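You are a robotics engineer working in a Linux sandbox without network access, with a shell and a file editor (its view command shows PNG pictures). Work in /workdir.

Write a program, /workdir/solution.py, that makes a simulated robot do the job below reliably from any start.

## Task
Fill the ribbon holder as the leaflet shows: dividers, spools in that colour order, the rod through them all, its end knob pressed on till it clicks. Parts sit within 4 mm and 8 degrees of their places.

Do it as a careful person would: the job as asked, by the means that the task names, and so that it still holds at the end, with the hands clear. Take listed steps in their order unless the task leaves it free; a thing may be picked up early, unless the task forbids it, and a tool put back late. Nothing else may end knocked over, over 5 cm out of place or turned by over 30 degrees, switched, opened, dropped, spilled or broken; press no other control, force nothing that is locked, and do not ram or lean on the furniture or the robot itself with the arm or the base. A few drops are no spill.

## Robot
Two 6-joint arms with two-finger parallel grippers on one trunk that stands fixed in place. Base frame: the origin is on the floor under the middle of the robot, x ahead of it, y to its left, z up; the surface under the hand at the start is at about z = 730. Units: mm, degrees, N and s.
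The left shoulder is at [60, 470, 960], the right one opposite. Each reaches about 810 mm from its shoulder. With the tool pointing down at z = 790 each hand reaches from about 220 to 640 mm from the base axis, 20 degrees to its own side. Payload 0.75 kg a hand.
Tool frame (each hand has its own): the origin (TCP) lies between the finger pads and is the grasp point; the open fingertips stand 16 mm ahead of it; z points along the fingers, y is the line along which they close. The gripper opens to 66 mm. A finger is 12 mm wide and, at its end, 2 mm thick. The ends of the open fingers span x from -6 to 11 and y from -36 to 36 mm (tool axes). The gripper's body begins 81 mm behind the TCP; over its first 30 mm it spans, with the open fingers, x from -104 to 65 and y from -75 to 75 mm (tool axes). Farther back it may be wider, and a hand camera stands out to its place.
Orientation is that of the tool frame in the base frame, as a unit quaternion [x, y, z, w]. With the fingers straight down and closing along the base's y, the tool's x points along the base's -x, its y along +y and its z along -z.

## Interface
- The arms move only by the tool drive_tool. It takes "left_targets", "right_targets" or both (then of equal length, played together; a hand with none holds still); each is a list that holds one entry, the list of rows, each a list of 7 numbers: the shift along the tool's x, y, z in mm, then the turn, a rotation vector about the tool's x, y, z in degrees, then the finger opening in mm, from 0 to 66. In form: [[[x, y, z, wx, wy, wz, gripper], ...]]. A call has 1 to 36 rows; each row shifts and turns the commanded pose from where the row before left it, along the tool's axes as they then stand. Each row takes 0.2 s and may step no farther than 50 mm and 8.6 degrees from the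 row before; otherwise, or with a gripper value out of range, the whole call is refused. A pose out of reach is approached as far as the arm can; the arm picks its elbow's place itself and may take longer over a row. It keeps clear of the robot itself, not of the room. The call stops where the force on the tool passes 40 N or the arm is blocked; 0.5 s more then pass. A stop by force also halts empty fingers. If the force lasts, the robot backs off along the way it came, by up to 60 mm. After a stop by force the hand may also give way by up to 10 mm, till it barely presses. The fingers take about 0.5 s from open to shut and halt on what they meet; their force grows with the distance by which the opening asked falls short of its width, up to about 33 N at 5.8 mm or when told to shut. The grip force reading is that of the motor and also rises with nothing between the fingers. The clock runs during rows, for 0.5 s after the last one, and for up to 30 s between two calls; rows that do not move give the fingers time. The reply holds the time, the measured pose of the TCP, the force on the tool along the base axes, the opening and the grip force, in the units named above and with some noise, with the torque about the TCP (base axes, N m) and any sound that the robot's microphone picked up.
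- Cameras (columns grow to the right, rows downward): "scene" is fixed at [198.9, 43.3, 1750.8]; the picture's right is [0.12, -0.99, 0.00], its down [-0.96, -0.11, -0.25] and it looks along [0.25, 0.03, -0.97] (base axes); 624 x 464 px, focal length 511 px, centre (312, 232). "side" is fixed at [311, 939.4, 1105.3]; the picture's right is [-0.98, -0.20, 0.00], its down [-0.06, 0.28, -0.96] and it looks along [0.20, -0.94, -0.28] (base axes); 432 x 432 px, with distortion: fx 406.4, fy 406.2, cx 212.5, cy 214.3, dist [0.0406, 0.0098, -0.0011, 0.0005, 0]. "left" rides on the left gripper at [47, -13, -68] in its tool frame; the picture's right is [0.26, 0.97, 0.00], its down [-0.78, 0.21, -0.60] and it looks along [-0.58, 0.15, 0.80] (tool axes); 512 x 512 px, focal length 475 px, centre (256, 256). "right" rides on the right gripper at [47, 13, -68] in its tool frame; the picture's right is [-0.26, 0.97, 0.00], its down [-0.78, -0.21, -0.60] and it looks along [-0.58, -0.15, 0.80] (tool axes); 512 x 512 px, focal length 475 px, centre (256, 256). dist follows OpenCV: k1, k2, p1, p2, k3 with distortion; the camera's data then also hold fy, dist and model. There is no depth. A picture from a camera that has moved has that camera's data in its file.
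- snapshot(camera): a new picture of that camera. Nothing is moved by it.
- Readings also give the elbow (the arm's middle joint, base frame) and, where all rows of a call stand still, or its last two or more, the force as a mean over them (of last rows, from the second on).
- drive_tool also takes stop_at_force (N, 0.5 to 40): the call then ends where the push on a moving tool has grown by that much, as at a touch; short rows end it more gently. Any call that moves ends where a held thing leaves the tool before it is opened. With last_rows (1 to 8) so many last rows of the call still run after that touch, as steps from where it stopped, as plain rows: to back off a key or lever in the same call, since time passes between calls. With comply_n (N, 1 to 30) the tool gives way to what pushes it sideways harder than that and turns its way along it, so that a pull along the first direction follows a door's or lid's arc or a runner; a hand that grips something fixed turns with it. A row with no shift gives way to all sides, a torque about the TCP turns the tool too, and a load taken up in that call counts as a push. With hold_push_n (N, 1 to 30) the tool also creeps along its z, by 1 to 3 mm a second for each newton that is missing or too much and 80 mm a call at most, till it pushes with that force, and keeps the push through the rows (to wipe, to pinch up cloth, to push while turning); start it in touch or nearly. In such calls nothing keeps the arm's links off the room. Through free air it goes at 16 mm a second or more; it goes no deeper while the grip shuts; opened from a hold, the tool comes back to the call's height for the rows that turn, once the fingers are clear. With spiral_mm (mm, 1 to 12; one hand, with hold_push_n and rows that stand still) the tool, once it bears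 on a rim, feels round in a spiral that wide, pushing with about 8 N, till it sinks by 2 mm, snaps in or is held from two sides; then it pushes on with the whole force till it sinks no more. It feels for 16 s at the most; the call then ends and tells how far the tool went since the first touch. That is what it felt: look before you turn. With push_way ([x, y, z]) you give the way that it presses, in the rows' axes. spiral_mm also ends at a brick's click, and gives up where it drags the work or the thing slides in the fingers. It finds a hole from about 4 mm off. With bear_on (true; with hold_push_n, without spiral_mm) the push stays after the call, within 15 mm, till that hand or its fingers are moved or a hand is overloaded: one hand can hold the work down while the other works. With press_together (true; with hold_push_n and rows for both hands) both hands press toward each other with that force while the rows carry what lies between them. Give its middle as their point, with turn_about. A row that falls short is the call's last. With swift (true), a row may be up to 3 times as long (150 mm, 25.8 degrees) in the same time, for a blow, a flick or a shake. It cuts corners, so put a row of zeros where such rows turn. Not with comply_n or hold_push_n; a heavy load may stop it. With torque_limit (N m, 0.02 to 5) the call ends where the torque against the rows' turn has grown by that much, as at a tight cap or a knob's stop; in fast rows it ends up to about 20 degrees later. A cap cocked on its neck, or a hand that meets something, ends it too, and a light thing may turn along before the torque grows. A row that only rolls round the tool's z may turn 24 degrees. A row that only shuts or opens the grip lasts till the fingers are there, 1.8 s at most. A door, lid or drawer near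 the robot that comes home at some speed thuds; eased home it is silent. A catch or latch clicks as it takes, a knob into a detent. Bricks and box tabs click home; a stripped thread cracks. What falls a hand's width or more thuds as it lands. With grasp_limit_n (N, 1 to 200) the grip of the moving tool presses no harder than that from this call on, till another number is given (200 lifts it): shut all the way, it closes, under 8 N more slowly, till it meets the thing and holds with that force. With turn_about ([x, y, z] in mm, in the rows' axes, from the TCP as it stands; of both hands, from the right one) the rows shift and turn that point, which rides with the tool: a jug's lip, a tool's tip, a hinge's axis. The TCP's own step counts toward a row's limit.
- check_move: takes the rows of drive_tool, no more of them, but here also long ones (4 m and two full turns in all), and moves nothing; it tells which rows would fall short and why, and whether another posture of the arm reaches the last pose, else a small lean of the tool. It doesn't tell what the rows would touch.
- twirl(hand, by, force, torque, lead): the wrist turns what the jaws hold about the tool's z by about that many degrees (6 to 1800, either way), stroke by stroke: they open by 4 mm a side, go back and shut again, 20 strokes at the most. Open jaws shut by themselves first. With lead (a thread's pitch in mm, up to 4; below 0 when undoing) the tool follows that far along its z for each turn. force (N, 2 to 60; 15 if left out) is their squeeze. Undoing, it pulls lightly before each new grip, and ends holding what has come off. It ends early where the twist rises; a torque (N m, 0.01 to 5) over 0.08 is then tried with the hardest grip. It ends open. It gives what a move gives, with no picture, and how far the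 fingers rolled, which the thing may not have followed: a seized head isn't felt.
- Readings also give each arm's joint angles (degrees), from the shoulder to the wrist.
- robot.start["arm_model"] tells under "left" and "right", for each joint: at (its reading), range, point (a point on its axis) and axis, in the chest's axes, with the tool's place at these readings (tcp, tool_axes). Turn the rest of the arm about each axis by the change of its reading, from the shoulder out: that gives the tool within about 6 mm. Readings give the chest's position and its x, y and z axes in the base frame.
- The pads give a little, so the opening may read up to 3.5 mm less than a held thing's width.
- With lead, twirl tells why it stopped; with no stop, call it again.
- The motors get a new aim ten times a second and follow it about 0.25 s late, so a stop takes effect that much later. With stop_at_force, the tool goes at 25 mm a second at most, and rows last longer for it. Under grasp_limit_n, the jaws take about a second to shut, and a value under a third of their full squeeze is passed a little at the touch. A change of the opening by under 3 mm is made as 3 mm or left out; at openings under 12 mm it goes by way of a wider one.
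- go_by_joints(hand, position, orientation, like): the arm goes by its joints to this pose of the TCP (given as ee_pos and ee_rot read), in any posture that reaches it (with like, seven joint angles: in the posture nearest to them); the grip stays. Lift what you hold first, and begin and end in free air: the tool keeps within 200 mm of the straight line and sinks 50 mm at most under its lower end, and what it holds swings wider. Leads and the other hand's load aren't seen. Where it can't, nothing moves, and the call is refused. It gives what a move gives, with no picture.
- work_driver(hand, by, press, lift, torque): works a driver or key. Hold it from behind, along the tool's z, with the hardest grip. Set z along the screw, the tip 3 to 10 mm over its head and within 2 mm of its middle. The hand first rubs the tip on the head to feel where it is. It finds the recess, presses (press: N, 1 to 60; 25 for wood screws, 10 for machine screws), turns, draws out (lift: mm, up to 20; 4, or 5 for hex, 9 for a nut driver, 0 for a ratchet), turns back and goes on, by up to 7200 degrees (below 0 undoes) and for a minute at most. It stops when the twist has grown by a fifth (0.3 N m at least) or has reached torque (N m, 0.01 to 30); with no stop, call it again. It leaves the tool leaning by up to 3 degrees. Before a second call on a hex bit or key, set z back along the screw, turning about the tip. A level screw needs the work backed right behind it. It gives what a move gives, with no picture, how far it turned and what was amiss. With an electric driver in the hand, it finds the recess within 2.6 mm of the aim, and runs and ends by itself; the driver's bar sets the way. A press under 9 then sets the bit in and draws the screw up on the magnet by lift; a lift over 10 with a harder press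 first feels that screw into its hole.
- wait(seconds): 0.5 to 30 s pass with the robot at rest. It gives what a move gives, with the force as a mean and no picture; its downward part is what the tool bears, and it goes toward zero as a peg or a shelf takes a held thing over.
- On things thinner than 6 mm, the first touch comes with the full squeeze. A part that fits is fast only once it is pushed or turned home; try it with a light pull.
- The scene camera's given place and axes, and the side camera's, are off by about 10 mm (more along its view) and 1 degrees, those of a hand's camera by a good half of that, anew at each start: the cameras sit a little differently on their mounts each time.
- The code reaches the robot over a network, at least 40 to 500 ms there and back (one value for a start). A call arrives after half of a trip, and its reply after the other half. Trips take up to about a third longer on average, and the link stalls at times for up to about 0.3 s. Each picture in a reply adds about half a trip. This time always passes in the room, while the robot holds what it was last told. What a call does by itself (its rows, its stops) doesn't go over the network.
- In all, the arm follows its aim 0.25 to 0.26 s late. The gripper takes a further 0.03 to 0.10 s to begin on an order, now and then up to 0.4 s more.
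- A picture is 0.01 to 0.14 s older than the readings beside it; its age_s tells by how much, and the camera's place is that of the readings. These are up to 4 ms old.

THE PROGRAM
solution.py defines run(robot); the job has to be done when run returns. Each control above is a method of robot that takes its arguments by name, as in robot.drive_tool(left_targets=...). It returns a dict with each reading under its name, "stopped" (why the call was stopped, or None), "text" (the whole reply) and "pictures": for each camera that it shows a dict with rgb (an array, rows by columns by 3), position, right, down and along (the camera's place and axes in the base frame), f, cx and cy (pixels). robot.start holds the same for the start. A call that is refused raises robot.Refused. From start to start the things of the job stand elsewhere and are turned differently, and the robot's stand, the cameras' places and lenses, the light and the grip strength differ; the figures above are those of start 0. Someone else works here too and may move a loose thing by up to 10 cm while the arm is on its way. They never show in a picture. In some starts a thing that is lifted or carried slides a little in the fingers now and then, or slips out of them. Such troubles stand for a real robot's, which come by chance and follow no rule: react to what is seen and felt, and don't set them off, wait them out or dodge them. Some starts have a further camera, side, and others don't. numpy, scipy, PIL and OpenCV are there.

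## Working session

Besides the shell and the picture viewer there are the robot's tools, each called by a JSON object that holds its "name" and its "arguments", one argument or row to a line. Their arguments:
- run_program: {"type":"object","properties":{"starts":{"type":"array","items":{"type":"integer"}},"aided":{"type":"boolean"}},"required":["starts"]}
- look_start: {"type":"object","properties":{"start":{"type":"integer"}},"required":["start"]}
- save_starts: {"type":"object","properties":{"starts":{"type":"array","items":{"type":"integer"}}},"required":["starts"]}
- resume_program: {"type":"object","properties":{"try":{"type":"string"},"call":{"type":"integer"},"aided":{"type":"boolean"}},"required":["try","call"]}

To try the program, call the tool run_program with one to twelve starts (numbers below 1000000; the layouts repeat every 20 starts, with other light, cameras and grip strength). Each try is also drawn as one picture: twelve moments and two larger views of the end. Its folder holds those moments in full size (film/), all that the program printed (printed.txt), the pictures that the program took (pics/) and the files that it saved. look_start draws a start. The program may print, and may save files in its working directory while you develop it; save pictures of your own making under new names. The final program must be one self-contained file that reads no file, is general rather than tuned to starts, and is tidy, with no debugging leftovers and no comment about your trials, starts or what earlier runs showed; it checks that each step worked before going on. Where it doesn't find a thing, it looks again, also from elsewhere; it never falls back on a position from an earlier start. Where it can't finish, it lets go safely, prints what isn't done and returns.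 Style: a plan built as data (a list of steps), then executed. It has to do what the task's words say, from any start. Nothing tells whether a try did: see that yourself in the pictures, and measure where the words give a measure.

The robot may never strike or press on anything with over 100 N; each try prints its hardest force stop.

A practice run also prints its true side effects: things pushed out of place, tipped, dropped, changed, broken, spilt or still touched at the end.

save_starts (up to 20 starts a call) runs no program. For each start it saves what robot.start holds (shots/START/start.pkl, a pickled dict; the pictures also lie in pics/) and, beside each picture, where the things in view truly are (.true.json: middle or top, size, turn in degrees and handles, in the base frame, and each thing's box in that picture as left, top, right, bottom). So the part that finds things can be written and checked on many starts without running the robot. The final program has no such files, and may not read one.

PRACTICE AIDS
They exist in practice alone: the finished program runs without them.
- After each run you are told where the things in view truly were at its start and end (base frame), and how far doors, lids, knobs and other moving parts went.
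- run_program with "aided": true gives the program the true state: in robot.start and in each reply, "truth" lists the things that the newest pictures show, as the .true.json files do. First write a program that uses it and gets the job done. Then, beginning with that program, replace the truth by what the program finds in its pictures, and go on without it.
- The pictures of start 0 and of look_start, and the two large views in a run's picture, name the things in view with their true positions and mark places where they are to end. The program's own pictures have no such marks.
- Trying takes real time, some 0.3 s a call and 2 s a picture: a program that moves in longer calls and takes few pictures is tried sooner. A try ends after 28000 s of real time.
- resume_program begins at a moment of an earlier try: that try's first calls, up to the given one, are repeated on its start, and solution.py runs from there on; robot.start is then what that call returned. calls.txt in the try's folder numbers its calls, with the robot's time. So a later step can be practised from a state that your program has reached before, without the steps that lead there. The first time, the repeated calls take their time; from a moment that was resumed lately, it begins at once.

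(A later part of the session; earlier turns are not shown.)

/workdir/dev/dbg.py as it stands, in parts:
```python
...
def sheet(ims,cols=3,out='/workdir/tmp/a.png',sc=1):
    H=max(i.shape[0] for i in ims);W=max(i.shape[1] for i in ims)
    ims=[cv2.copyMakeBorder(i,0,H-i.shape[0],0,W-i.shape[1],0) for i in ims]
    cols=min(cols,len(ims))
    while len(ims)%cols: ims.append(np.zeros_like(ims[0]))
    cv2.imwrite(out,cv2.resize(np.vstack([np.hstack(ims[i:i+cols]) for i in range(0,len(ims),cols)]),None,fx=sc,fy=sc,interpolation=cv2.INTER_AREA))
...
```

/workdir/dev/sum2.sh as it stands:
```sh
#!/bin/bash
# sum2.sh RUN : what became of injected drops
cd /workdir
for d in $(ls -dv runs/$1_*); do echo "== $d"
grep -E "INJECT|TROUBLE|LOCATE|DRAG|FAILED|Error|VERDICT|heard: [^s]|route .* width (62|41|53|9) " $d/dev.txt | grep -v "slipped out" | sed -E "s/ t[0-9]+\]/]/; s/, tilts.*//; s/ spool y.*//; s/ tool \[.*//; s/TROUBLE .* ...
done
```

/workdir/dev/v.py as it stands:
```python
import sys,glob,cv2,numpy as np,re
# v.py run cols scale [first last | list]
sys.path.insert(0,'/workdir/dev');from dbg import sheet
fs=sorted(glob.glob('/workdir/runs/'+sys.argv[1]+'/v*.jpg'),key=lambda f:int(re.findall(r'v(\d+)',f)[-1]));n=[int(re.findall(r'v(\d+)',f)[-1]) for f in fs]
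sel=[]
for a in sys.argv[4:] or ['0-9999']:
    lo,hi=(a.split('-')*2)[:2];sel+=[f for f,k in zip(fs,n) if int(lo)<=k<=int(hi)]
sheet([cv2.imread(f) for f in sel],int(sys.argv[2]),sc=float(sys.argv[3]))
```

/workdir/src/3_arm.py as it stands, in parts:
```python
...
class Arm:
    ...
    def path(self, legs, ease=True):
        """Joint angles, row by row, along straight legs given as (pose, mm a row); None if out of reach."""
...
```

```bash
cd /workdir && dev/sum2.sh 040 2200
```

```text
== runs/040_start0
[c74] INJECT divider 2 h 45;[c81] L divider 2 [ 37.7 -229.6 -0. 0. 0. 180. ] 85 0.71 0.0;[c135] INJECT divider 3 h 33;[c146] T divider 3 is not where it was expected;[c151] L divider 3 [-179.1 -38.2 2. 90. 3.4 3.4] 139 0.85 0.0;[c151] route divider 3 left width 41 open 66 ease 70;[c178] route divider 3 left width 62 open 66 ease 50;[c205] L divider 3 [-204.8 -48.5 2.5 52.9 -43.2 -63.6] 154 0.59 1.5;[c207] L divider 3 [-203.2 -46.7 2. 76.8 -56.1 -56.1] 132 0.59 0.0;[c209] L divider 3 [-203.4 -45. 88.6 44.1 -35.8 -57.4] 0 0.00 1.5;[c212] L divider 3 [-203.4 -45. 88.6 44.1 -35.8 -57.4] 0 0.00 1.5;[c221] L divider 3 [ 49.3 -293.3 9.9 21.5 -34.3 -89.3] 73 0.67 1.5;[c224] L divider 3 [ 49.1 -296.5 19.4 11.1 -29.6 -90.7] 56 0.86 1.5;[c229] T divider 3 is not where it was expected;[c237] L divider 3 [-203.9 -45.1 2. 76.6 -56.4 -56.4] 126 0.61 0.0;[c240] L divider 3 [-203.2 -46.8 2. 76.8 -56. -56. ] 132 0.60 0.0;[c242] L divider 3 [ 49.1 -296.5 19.4 11.1 -29.6 -90.7] 0 0.00 1.5;[c245] L divider 3 [152.4 470. 7.5 35.7 61.7 25.1] 64 0.60 1.5;[c250] L divider 3 [ 50.9 -282.2 15.1 17.1 -32.6 -90. ] 46 0.57 1.5;[c252] L divider 3 [ 50.7 -293.3 21. 22.9 -38.6 -89.4] 77 0.63 1.5;[c256] L divider 3 [-255.5 -136.4 40.6 -13.1 -10.4 89.3] 88 0.92 1.5;[c256] route divider 3 left width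 62 open 66 ease 50;[c263] T divider 3 is not where it was expected;[c270] L divider 3 [-203.2 -46.7 2. 76.8 -56.1 -56.1] 131 0.57 0.0;[c273] L divider 3 [-241.9 -58.3 -0. -0. -0. -90.2] 107 0.62 0.0;[c276] L divider 3 [148.7 472.5 11.5 37.4 73.1 38.8] 63 0.57 1.5;[c279] L divider 3 [-255.5 -136.4 40.6 -13.1 -10.4 89.3] 0 0.00 1.5;[c287] L divider 3 [ 46.9 -301.9 23.9 -17.7 -23.3 89.1] 62 0.82 1.5;[c292] T divider 3 is not where it was expected;[c300] L divider 3 [-203.9 -45.2 2. 76.5 -56.5 -56.5] 122 0.62 0.0;[c303] L divider 3 [-203.2 -46.8 2. 76.8 -56. -56. ] 132 0.56 0.0;[c305] L divider 3 [ 46.9 -301.9 23.9 23.2 -17.6 -87.5] 0 0.00 1.5;[c308] L divider 3 [149.5 475.9 8.4 41. 73.2 37.4] 65 0.65 1.5;[c313] L divider 3 [ 48.6 -300.6 13.5 11.2 -35.4 -91.1] 48 0.54 1.5;[c315] L divider 3 [ 47.7 -293.5 24.4 28.5 -34.2 -87.3] 79 0.66 1.5;[c321] L divider 3 [ 47.5 -299.1 22.9 35.8 -35.4 -84.7] 71 0.57 1.5;

== runs/040_start1
[c61] INJECT divider 2 h 46;[c70] L divider 2 [ 47.9 -230.8 15.8 0.1 -127.4 -126.9] 115 0.89 1.5;[c70] DRAG divider 2 left [40. 69.3 0. ] [ 47.9 -197.9 32.6 -31.3 -31.3 -86. ];[c86] L divider 2 [ 60.1 -205.7 20.7 -0.9 -138.3 -113.2] 115 0.79 1.5;[c86] route divider 2 left width 41 open 66 ease 49;[c100] T left arm was stopped: stopped in row 6 (left hand): the force on the tool passed its limit ;[c102] T left arm was stopped: stopped in row 6 (left hand): the force on the tool passed its limit ;[c110] L divider 2 [ 24.5 -168.5 17. -1.2 -133.4 -120.8] 120 0.86 1.5;[c115] L divider 4 [-174.7 -241.5 12.1 64.4 62.7 73.3] 144 0.60 1.5;[c117] L divider 4 [-173.3 -257.7 7.2 3.7 -1.7 89.3] 114 0.72 1.5;[c123] L red spool [-147.1 -106.3 27. 0. 0. -0.7] 222 0.94 0.0;[c128] L orange spool [-145.8 -262.6 27. 0. 0. -0.5] 140 0.94 0.0;[c131] L yellow spool [-146. -210.3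 27. 0. 0. -0.8] 281 0.88 0.0;[c137] L green spool [-147.7 -54.3 27. 0. 0. -1.1] 240 0.95 0.0;[c142] L purple spool [-146.5 -158.9 27. 0. 0. -0. ] 166 0.90 0.0;[c147] L rod [-149. 277.2 22.6 -4.1 0.6 -2.4] 55 0.46 1.5;[c151] L rod [-132.3 272. 20. 0.4 0. 2.3] 41 0.07 1.5;[c154] L rod [-157.4 317.2 11. 2.8 0. 0.5] 94 0.79 0.0;[c156] L knob [-146.6 103.5 -0. 0. 0. -90. ] 51 0.88 0.0;[c156] DRAG divider 2 left [26. 15. 0.] [ 18.6 -148.3 33.6 0. -20. 0. ];[c168] L divider 2 [ 36.2 -166.3 12.5 -23.6 -115.3 -115. ] 106 0.88 1.5;[c168] DRAG divider 2 left [ 0. 55. 0.] [ 30.4 -146. 31.1 0. -20. 0. ];[c180] L divider 2 [ 35.9 -151.3 18.1 -35.2 -136.3 -108.5] 101 0.74 1.5;[c180] DRAG divider 2 left [30. 0. 0.] [ 34.1 -132.1 31.6 0. -20. 0. ];[c192] L divider 2 [ 38.5 -156. 12.2 -37.1 -126.6 -121. ] 106 0.91 1.5;[c192] DRAG divider 2 left [15. 26. 0.] [ 37.9 -136.5 29.1 0. -20. 0. ];[c204] L divider 2 [ 28.5 -153.7 15.9 -38.1 -120.9 -117.4] 89 0.58 1.5;[c208] L divider 2 [ 7.2 -233.8 -0. 0. 0. -0.3] 97 0.77 0.0;[c211] T divider 2 is not where it was expected;[c216] L divider 2 [ 32.8 -154.2 9.6 -40. -125. -118. ] 100 0.85 1.5;[c216] DRAG divider 2 left [15. 26. 0.] [ 32. -134.7 26.2 0. -20. 0. ];[c228] L divider 2 [ 35.6 -154.8 11.3 36.9 136.7 110.3] 105 0.84 1.5;[c228] DRAG divider 2 left [30. 0. 0.] [ 34.8 -135.8 25. 0.

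== runs/040_start3
[c31] INJECT divider 1 h 53;[c38] L divider 1 [ 42.8 -189.9 -0. 0. 0. 179.7] 105 0.72 0.0;[c99] INJECT divider 2 h 28;[c107] L divider 2 [ 43.4 -229.9 -0. 0. 0. -0.2] 111 0.89 0.0;[c157] INJECT divider 4 h 21;[c164] L divider 4 [ 38.4 -309.8 -0. 0. 0. 179.9] 109 0.90 0.0;[c196] INJECT red spool h 58;[c203] L red spool [ 154.1 -128.9 18. 0. 0. 177.6] 132 0.75 0.0;[c331] INJECT purple spool h 28;[c339] L purple spool [-109. -198.2 27. 0. 0. 0. ] 287 0.94 0.0;[c426] INJECT rod h 28;[c435] L rod [-131.2 279.5 18. 0.5 -0.8 0.4] 99 0.91 1.5;[c508] INJECT knob h 51;[c517] L knob [-90.1 -46.7 -0. 0. 0. 150. ] 53 0.85 0.0;[c573] VERDICT div 0.7 spool 2.4;

== runs/040_start4
[c136] INJECT divider 3 h 32;[c143] L divider 3 [ 38.6 -272.6 16.8 -0.7 -126.9 -127. ] 98 0.93 1.5;[c143] route divider 3 right width 41 open 66 ease 43;[c152] T divider 3 was not gripped;[c158] L divider 3 [ 39.3 -272.9 16.6 -1. -127. -126.2] 116 0.92 1.5;[c158] route divider 3 right width 62 open 66 ease 39;[c179] route divider 3 left width 62 open 66 ease 50;[c195] T divider 3 was not gripped;[c202] L divider 3 [-156.1 -146.4 2. 69.1 -69.6 -69.6] 139 0.83 0.0;[c202] route divider 3 left width 62 open 66 ease 50;[c215] T divider 3 was not gripped;[c220] L divider 3 [-155.9 -144. 2. 68.9 -69.9 -69.9] 136 0.93 0.0;[c220] route divider 3 left width 62 open 66 ease 50;[c234] T divider 3 was not gripped;[c242] L divider 3 [-156.4 -143. 2. 68.9 -69.8 -69.8] 142 0.89 0.0;[c242] route divider 3 left width 62 open 66 ease 50;[c265] T divider 3 was not gripped;[c265] FAILED slot divider 3 into its grooves;[c283] INJECT divider 4 h 45;[c290] L divider 3 [-156.5 -146. 3.5 -71.7 -70.7 67.3] 142 0.92 1.5;[c292] L divider 4 [ 47.1 -310.7 4.5 -40.6 0.4 174.7] 78 0.79 1.5;[c301] T divider 4 is not where it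 was expected;[c309] L divider 4 [ 45.4 -310.2 -0. 0. 0. 179.9] 92 0.88 0.0;[c436] INJECT yellow spool h 37;[c443] L yellow spool [-110.9 -251.7 27. 0. 0. 0.9] 199 0.86 0.0;[c524] T purple spool was not gripped;[c530] L purple spool [-110.2 -195.2 27. 0. 0. 7.1] 138 1.00 0.0;[c580] VERDICT div 155.9 spool 59.7;

== runs/040_start5
[c110] INJECT divider 2 h 24;[c118] L divider 2 [-179.4 -155. 5.9 73.3 45.1 55.2] 137 0.91 1.5;[c118] route divider 2 left width 62 open 66 ease 50;[c141] route divider 2 left width 62 open 66 ease 50;[c224] INJECT divider 3 h 53;[c233] L divider 3 [-180.5 -151.5 2.8 0.4 0.7 59.8] 106 0.92 1.5;[c274] INJECT divider 4 h 15;[c495] INJECT rod h 51;[c497]  ['heard: thud, thud'];[c504] L rod [-126.5 282.2 69.1 0. -0.5 -0.3] 0 0.00 1.5;[c506] L rod [-126.5 282.2 69.1 0. -0.5 -0.3] 0 0.00 1.5;[c512] L rod [-126.5 282.2 69.1 0. -0.5 -0.3] 0 0.00 1.5;[c515] L rod [-126.5 282.2 69.1 0. -0.5 -0.3] 0 0.00 1.5;[c518] L rod [ 247.4 -145.5 34.4 4.8 16.8 105.8] 33 0.53 1.5;[c520] L rod [ 222.5 -194.3 30.8 -29.1 19.3 -36.9] 40 0.56 1.5;[c526] L rod [-123.3 266.3 27. 39. 5.4 43.2] 70 0.00 1.5;[c528] L rod [-131.9 257.8 19.1 -2.3 -0.5 6.4] 91 0.18 1.5;[c535] L rod [-126.5 282.2 69.1 0. -0.5 -0.3] 0 0.00 1.5;[c538] L rod [-235.3 -221.7 25. -23.3 7.6 -176. ] 74 0.68 1.5;[c541] L rod [-126.5 282.2 69.1 0. -0.5 -0.3] 0 0.00 1.5;[c544] L rod [-126.5 282.2 69.1 0. -0.5 -0.3] 0 0.00 1.5;[c549] L rod [ 257.8 -218.3 31.8 7.1 4.6 10.6] 77 0.67 1.5;[c552] L rod [-126.5 282.2 69.1 0. -0.5 -0.3] 0 0.00 1.5;[c559] L rod [-126.5 282.2 69.1 0. -0.5 -0.3] 0 0.00 1.5;[c561] L rod [-243.1 -113.3 45.5 -19.7 -1.9 -5.7] 96 0.70 1.5;[c565] L rod [-126.5 282.2 69.1 0. -0.5 -0.3] 0 0.00 1.5;[c567] L rod [-126.5 282.2 69.1 0. -0.5 -0.3] 0 0.00 1.5;[c574] L rod [-42.8 5. 40.7 -46.3 18.3 -41.6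] 13 0.83 1.5;[c577] L rod [-20. 4.3 11. 2.2 2.3 92.7] 0 0.00 0.0;[c582] L rod [ 244. -253.3 24.5 -31.4 20.6 -75.6] 58 0.61 1.5;[c585] L rod [-126.5 282.2 69.1 0. -0.5 -0.3] 0 0.00 1.5;[c593] L rod [-126.5 282.2 69.1 0. -0.5 -0.3] 0 0.00 1.5;[c595] L rod [-220.3 28.3 2. 2.8 0. 1.2] 93 0.69 0.0;[c599] L rod [-126.5 282.2 69.1 0. -0.5 -0.3] 0 0.00 1.5;[c604] L rod [-220.1 155.5 2. 2.8 0. 0.9] 98 0.69 0.0;[c606] L rod [-124.6 282.1 72.2 -12.5 -0.5 9.2] 0 0.00 1.5;[c609] L rod [-118.4 282. 76.4 0.7 -0.4 -0.8] 49 0.16 1.5;[c611] L rod [-299.8 359. 20.8 -2.1 9.1 177.5] 51 0.16 1.5;[c616] L rod [-126.5 282.2 69.1 0. -0.5 -0.3] 0 0.00 1.5;[c619] L rod [-126.5 282.2 69.1 0. -0.5 -0.3] 0 0.00 1.5;[c621] L rod [-126.5 282.2 69.1 0

== runs/040_start6
[c27] INJECT divider 1 h 51;[c34] L divider 1 [ 37.9 -189.7 -0. 0. 0. 179.6] 103 0.77 0.0;[c86] INJECT divider 2 h 51;[c94] L divider 2 [ 42.2 -231.1 16.1 -0.2 -127. -127. ] 148 0.82 1.5;[c94] route divider 2 right width 62 open 66 ease 39;[c111] L divider 2 [ 30. -229.8 16.2 1.7 127.5 125.9] 141 0.75 1.5;[c111] DRAG divider 2 right [80. 0. 0.] [ 24.4 -209.5 34.6 0. -20. 0. ];[c122] L divider 2 [ 69.4 -224.6 15.4 -25.2 -114.2 -113.4] 102 0.67 1.5;[c125] L divider 2 [ 71. -222.9 11.6 -25. -114. -114.2] 128 0.90 1.5;[c125] T divider 2 lies so that no hand can take it;[c129] T divider 2 lies so that no hand can take it;[c130] T divider 2 lies so that no hand can take it;[c131] T divider 2 lies so that no hand can take it;[c131] FAILED slot divider 2 into its grooves;[c139] INJECT divider 3 h 17;[c287] INJECT yellow spool h 46;[c294] L yellow spool [ 276.9 -168.5 18. 0. 0. 2.1] 78 0.59 0.0;[c296] L yellow spool [-104.9 -224. 9. 0.1 127.3 127.3] 295 0.96 0.0;[c299] L purple spool [-107.4 -152.1 9. 87.8 23.5 23.5] 303 0.89 0.0;[c299] route yellow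 spool right width 53 open 66 ease 70;[c303] T yellow spool is not where it was expected;[c310] L yellow spool [ 247. -170.5 32.8 3.6 -1. 4.3] 92 0.60 1.5;[c312] L yellow spool [-104.8 -223.6 9. 80.9 -46.7 -46.7] 314 0.98 0.0;[c312] route yellow spool right width 53 open 66 ease 70;[c317] T yellow spool is not where it was expected;[c325] L yellow spool [ 228.9 -205.8 40.8 -5.4 22.8 -140.6] 102 0.54 1.5;[c329] L yellow spool [-106. -227.4 9. 52.4 -90.7 -90.7] 309 0.98 0.0;[c329] route yellow spool right width 53 open 66 ease 70;[c334] T yellow spool is not where it was expected;[c341] L yellow spool [ 277. -169.6 18. 0. 0. -0.4] 78 0.56 0.0;[c343] L yellow spool [ 228. -207.4 41. 19.6 4.4 37. ] 107 0.63 1.5;[c345] L yellow spool [-107.4 -219.1 9. 90. 0. 0. ] 280 0.92 0.0;[c345] route yellow spool right width 53 open 65 ease 70;[c350] T yellow spool is not where it was expected;[c355] L yellow spool [ 276.3 -170.1 18. 0. 0. -0.4] 79 0.57 0.0;[c357] L yellow spool [-104.8 -223.5 9. 52.4 90.8 90.8] 308 0.99 0.0;[c357] route yellow spool right width 53 open 66 ease 70;[c362] T yellow spool is not where it was expected;[c362] FAILE
```

```bash
cd /workdir && awk '/INJECT yellow/{p=1} p' runs/040_start6/dev.txt | sed -E 's/d[1-4]:[0-9]+\/[0-9.]+ //g' | cut -c1-220 | sed -n '6,16p'; python3 dev/v.py 040_start6 4 0.6 294-318; for d in runs/040_*; do echo $d $(grep -c "slipped out" $d/dev.txt) $(grep -c INJECT $d/dev.txt); done
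```

```text
[c296 t537]   look r n768 sup0.77 dtool [ 0.1 -1.7 -0.2  0.3 -0.2  0.1] board:762/0.77 
[c296 t537] LOCATE yellow spool [-109.7 -253.9   15. ] [-104.9 -224.     9.     0.1  127.3  127.3] 295 0.96 0.0
[c299 t553]   look r n1055 sup0.62 dtool [ 2.4 -0.2  1.8 -0.4  0.5 -0.2] board:341/0.70 holder:89/0.81 yellow:285/0.25 green:303/0.82 knob:37/0.76 
[c299 t553] LOCATE purple spool [-106.5 -157.4   15. ] [-107.4 -152.1    9.    87.8   23.5   23.5] 303 0.89 0.0
[c299 t553] route yellow spool right width 53 open 66 ease 70 tool [-111.9 -224.    17.4  -61.5    0.   169.1] grip [ -0.   -8.4   7.1  39.  -39.   83.7] spot (array([-178., -100.,   27.,    0.,    0.,    0.]), 70)
[c303 t576]   look r n816 sup0.38 dtool [-0.7  1.8  0.2  0.  -0.4  0. ] board:257/0.60 yellow:394/0.22 purple:165/0.42 
[c303 t576] TROUBLE lay the yellow spool in its bay the yellow spool is not where it was expected
[c308 t588] find_holder [ 0.8 -2.6  0.8  0.   0.  -0.1] 0.7654111
[c310 t594]   look r n86 sup0.87 dtool [-0.4  0.1 -0.4  0.1  0.1  0. ] board:86/0.87 
[c310 t594] LOCATE yellow spool [ 252.4 -169.9   15. ] [ 247.  -170.5   32.8    3.6   -1.     4.3] 92 0.60 1.5
[c312 t602]   look r n909 sup0.67 dtool [-0.4 -0.7  0.3  0.2 -0.1  0.1] board:675/0.77 holder:16/0.24 purple:203/0.35 
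runs/040_start0 5 4
runs/040_start1 2 1
runs/040_start3 7 7
runs/040_start4 3 3
runs/040_start5 3 4
runs/040_start6 5 5
```

View /workdir/tmp/a.png

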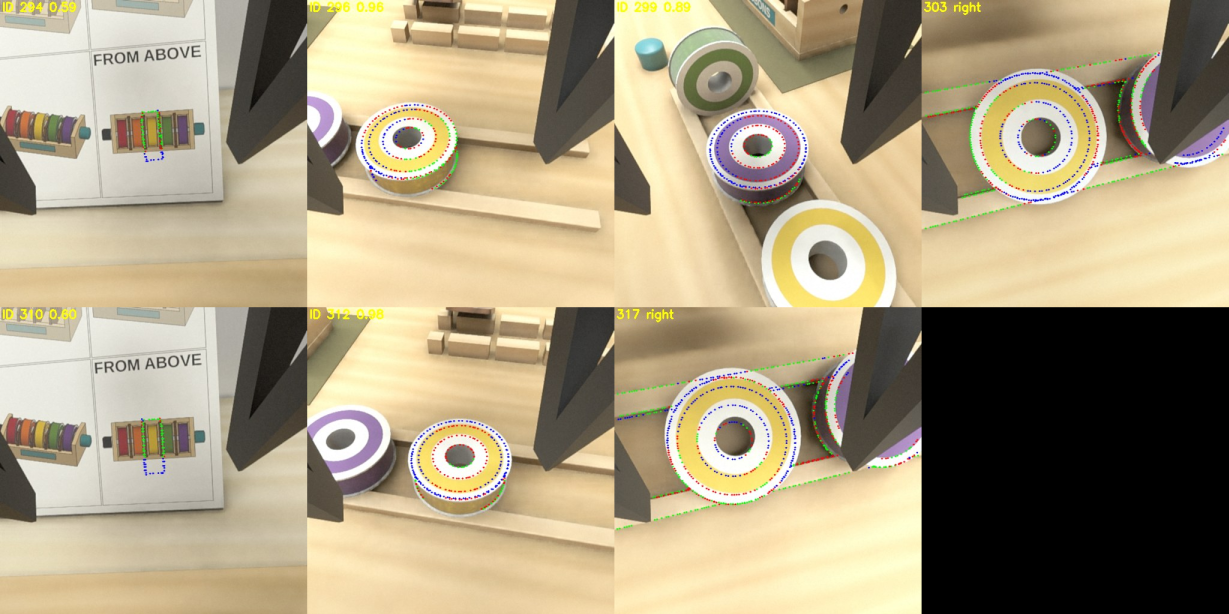

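```bash
cd /workdir && awk '/c179 /{p=1} p' runs/040_start4/dev.txt | grep -E "route|miss|gap|TROUBLE" | cut -c1-150 | head -22; python3 dev/v.py 040_start4 4 0.6 143-152 158-172 184-194
```

```text
[c179 t278] route divider 3 left width 62 open 66 ease 50 tool [-185.8 -149.6   15.8  -61.5    0.1  168.9] grip [ -0.  -13.8  28.6  39.  -39.   83.7] 
[c189 t305]   miss [ 1.4  1.   0.7  0.  -0.4 -0.2]
[c191 t307]   miss [ 0.2 -1.   0.6  0.1 -0.2 -0.1]
[c193 t309]   gap 0.0 25.1 [-0.3 -0.6 -0.3 -0.1 -0.   0.1]
[c195 t311] TROUBLE slot divider 3 into its grooves the divider 3 was not gripped
[c202 t328] route divider 3 left width 62 open 66 ease 50 tool [-186.2 -146.2   15.2   -0.1  -45.    -0.4] grip [  0.   13.2  30.2 -35.2  35.2  84.9] 
[c209 t348]   miss [-0.3 -0.3 -0.7 -0.4 -0.1 -0.1]
[c211 t351]   miss [-1.5 -0.6 -1.5  0.4 -0.4  0.5]
[c213 t353]   gap 0.0 25.9 [-0.1 -0.4 -0.6  0.1  0.1 -0.1]
[c215 t355] TROUBLE slot divider 3 into its grooves the divider 3 was not gripped
[c220 t366] route divider 3 left width 62 open 66 ease 50 tool [-184.5 -143.6   15.8  -61.3    0.5  168.3] grip [ -0.  -13.8  28.6  39.  -39.   83.7] 
[c228 t391]   miss [ 1.   0.8 -1.  -0.1 -0.5  0.2]
[c230 t394]   miss [-0.6  1.  -0.4 -0.4  0.2  0.2]
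[c232 t396]   gap 0.0 23.5 [-0.1 -0.3 -0.9 -0.   0.  -0. ]
[c234 t398] TROUBLE slot divider 3 into its grooves the divider 3 was not gripped
[c242 t417] route divider 3 left width 62 open 66 ease 50 tool [-186.6 -142.6   15.2  -68.6    0.5  165.6] grip [ -0.  -13.2  30.2  35.2 -35.2  84.9] 
[c251 t445]   miss [ 2.5  2.5 -0.2 -0.   0.2 -0.3]
[c253 t447]   miss [ 1.7  3.2 -0.5 -0.2 -0.1  0. ]
[c255 t448]   miss [ 1.2  1.5 -0.8 -0.  -0.1  0.1]
[c257 t449]   miss [ 0.2  1.3 -0.7 -0.1 -0.3  0.2]
[c259 t451]   miss [ 2.2  3.3 -0.9 -0.4  0.  -0.4]
[c261 t453]   miss [ 0.5  0.5 -0.3 -0.1 -0.2 -0.2]
```

View /workdir/tmp/a.png

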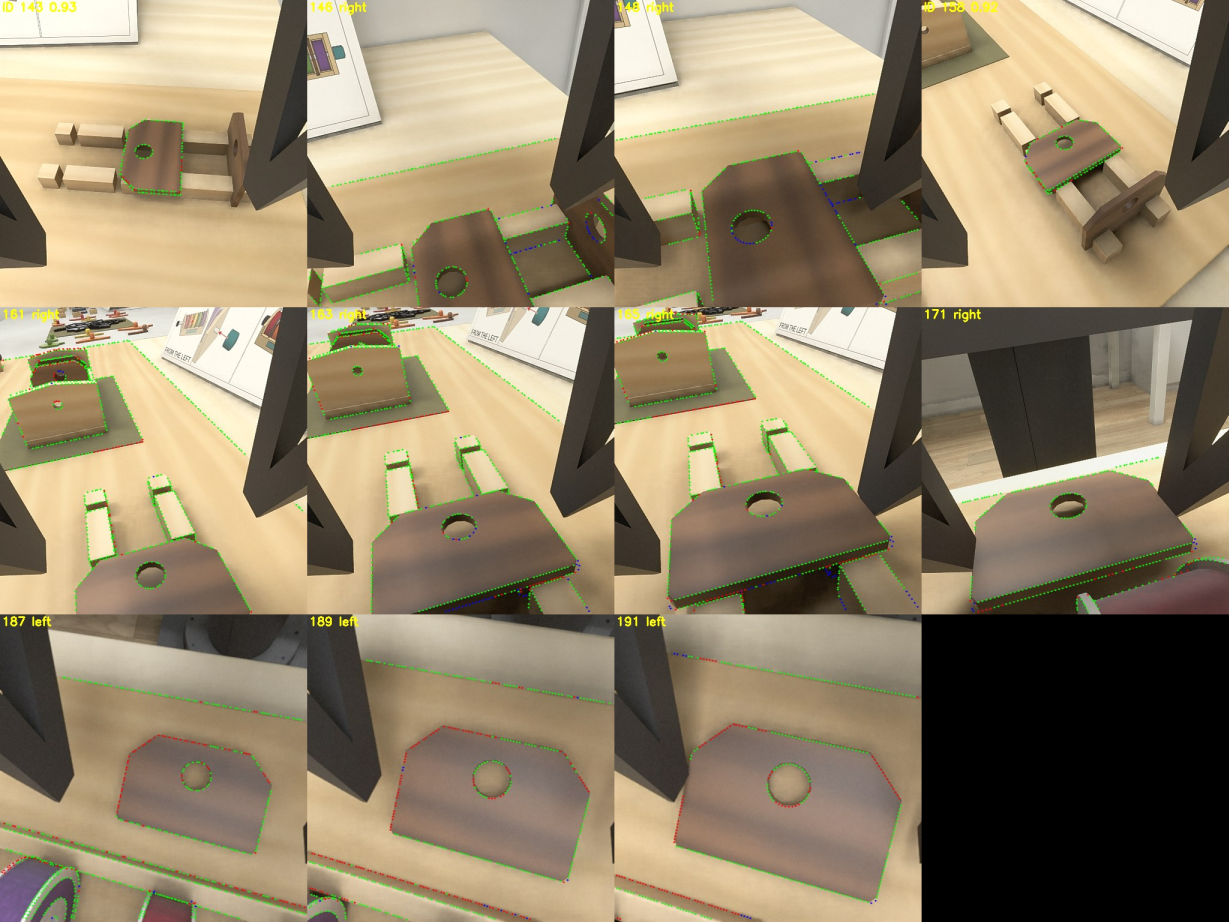

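```bash
cd /workdir && awk '/c178 /{p=1} p' runs/040_start0/dev.txt | grep -vE "LOCATE" | cut -c1-170 | head -16;  awk '/c86 /{p=1} p' runs/040_start1/dev.txt | grep -vE "LOCATE" | cut -c1-170 | head -16; python3 - <<'EOF'
import sys,cv2;sys.path.insert(0,'/workdir/dev');from dbg import sheet
import glob,re
def g(run,lo,hi): return [f for f in sorted(glob.glob('runs/%s/v*.jpg'%run)) if lo<=int(re.findall(r'v(\d+)',f)[-1])<=hi]
sheet([cv2.imread(f) for f in g('040_start0',186,207)+g('040_start0',224,224)+g('040_start1',70,110)],4,sc=0.6)
EOF
```

```text
[c178 t301]   look l n365 sup0.87 dtool [-0.5 -0.4 -0.   0.1  0.1  0. ] board:135/0.99 d3:109/0.75 green:70/0.82 knob:51/0.90 
[c178 t301]   stands [-2.   0.4  0.   0.  -0.  -0.1]
[c178 t301] route divider 3 left width 62 open 66 ease 50 tool [-189.8 -101.4   15.2    0.1  -45.     0.2] grip [  0.   13.2  30.2 -35.2  35.2  84.9] spot (array([-178., 
[c182 t312]   look l n804 sup0.79 dtool [-4.2  1.8 -4.1 -0.1  0.6 -0.4] board:282/0.80 holder:203/0.72 d1:15/0.67 d2:38/0.90 d3:71/0.94 red:101/0.75 green:147/0.81 
[c184 t314]   look l n860 sup0.83 dtool [-0.2 -0.5  0.4  0.1  0.  -0.1] board:238/0.79 holder:165/0.73 d1:17/0.87 d2:39/0.86 d3:204/0.99 red:108/0.83 green:145/0.82 
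[c184 t314]   miss [ 0.2 -1.7 -0.9 -0.   0.2 -0.1]
[c186 t316]   look l n859 sup0.83 dtool [ 0.1  0.1  0.4  0.  -0.1 -0.1] board:237/0.79 holder:170/0.72 d1:18/0.89 d2:40/0.84 d3:201/0.99 red:103/0.80 green:148/0.79 
[c186 t316]   miss [-1.  -1.   0.3 -0.1  0.1 -0.3]
[c188 t318]   look l n895 sup0.84 dtool [-0.1  0.   0.2  0.  -0.  -0. ] board:269/0.71 holder:161/0.88 d1:15/0.87 d2:35/0.92 d3:211/0.96 red:108/0.85 green:146/0.87 
[c188 t318]   miss [-2.1 -0.1 -0.2  0.   0.1 -0.3]
[c190 t319]   look l n890 sup0.84 dtool [ 0.  -0.1  0.  -0.   0.  -0. ] board:266/0.69 holder:159/0.89 d1:14/0.91 d2:36/0.93 d3:211/0.97 red:109/0.84 green:145/0.86 
[c190 t319]   miss [-2.4 -0.5 -0.1  0.1 -0.  -0.1]
[c192 t320]   look l n893 sup0.84 dtool [ 0.1 -0.2  0.2  0.  -0.1 -0. ] board:265/0.70 holder:160/0.88 d1:14/0.86 d2:36/0.91 d3:211/0.96 red:110/0.84 green:147/0.85 
[c192 t320]   miss [-2.8 -0.8 -0.1  0.2 -0.1 -0.4]
[c193 t322]   TEXT None ['the left wrist leant on something, up to 5 N']
[c194 t322]   look l n891 sup0.85 dtool [-0.  -0.1  0.3 -0.  -0.   0. ] board:267/0.71 holder:160/0.87 d1:14/0.90 d2:36/0.84 d3:211/0.98 red:108/0.88 green:145/0.86 
[c86 t173]   look r n662 sup0.81 dtool [ 3.6 -0.9 -0.9 -0.1  0.3  0. ] board:437/0.78 holder:132/0.80 d1:13/0.42 d3:93/0.93 
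[c86 t173] route divider 2 left width 41 open 66 ease 49 tool [  51.7 -182.9   31.3  -11.   -28.6    3.5] grip [ -8.5 -14.7  20.4  87.8 -23.5 -23.5] spot (array([-178. , 
[c92 t197]   look l n164 sup0.99 dtool [-1.9 -1.1  0.6  0.4 -0.2 -0. ] board:74/1.00 d2:90/0.99 
[c94 t200]   look l n345 sup0.90 dtool [-0.4 -0.7  0.6  0.1 -0.2 -0. ] board:161/0.89 d2:184/0.90 
[c94 t200]   miss [-1.1 -2.6 -1.9  0.2  0.3 -0.1]
[c96 t202]   look l n342 sup0.90 dtool [-0.   0.1  0.3  0.  -0.1 -0.1] board:156/0.93 d2:186/0.88 
[c96 t202]   miss [-0.6 -0.9 -0.6  0.1  0.1  0.1]
[c98 t205]   gap 39.6 33.2 [ 0.8  0.7  0.5 -0.2  0.2 -0.3]
[c99 t206]   TEXT stopped in row 6 (left hand): the force on the tool passed its limit at 40 N (the readings are from after the stop); the commanded pose is now the measu
[c100 t207] TROUBLE slot divider 2 into its grooves the left arm was stopped: stopped in row 6 (left hand): the force on the tool passed its limit at 40 N (the readings a
[c101 t209]   TEXT stopped in row 6 (left hand): the force on the tool passed its limit at 40 N (the readings are from after the stop); the commanded pose is now the meas
[c102 t210] TROUBLE slot divider 2 into its grooves the left arm was stopped: stopped in row 6 (left hand): the force on the tool passed its limit at 40 N (the readings a
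[c103 t212]   TEXT stopped in row 6 (left hand): the force on the tool passed its limit at 40 N (the readings are from after the stop); the commanded pose is now the meas
[c104 t213] TROUBLE slot divider 2 into its grooves the divider 2 slipped out of the fingers
[c107 t219] find_holder [-30.6  39.7   0.8   0.    0.   -1. ] 0.9028757
[c110 t228]   look l n534 sup0.16 dtool [-0.   0.1  0.4 -0.1  0.  -0. ] board:449/0.18 d3:85/0.06 
```

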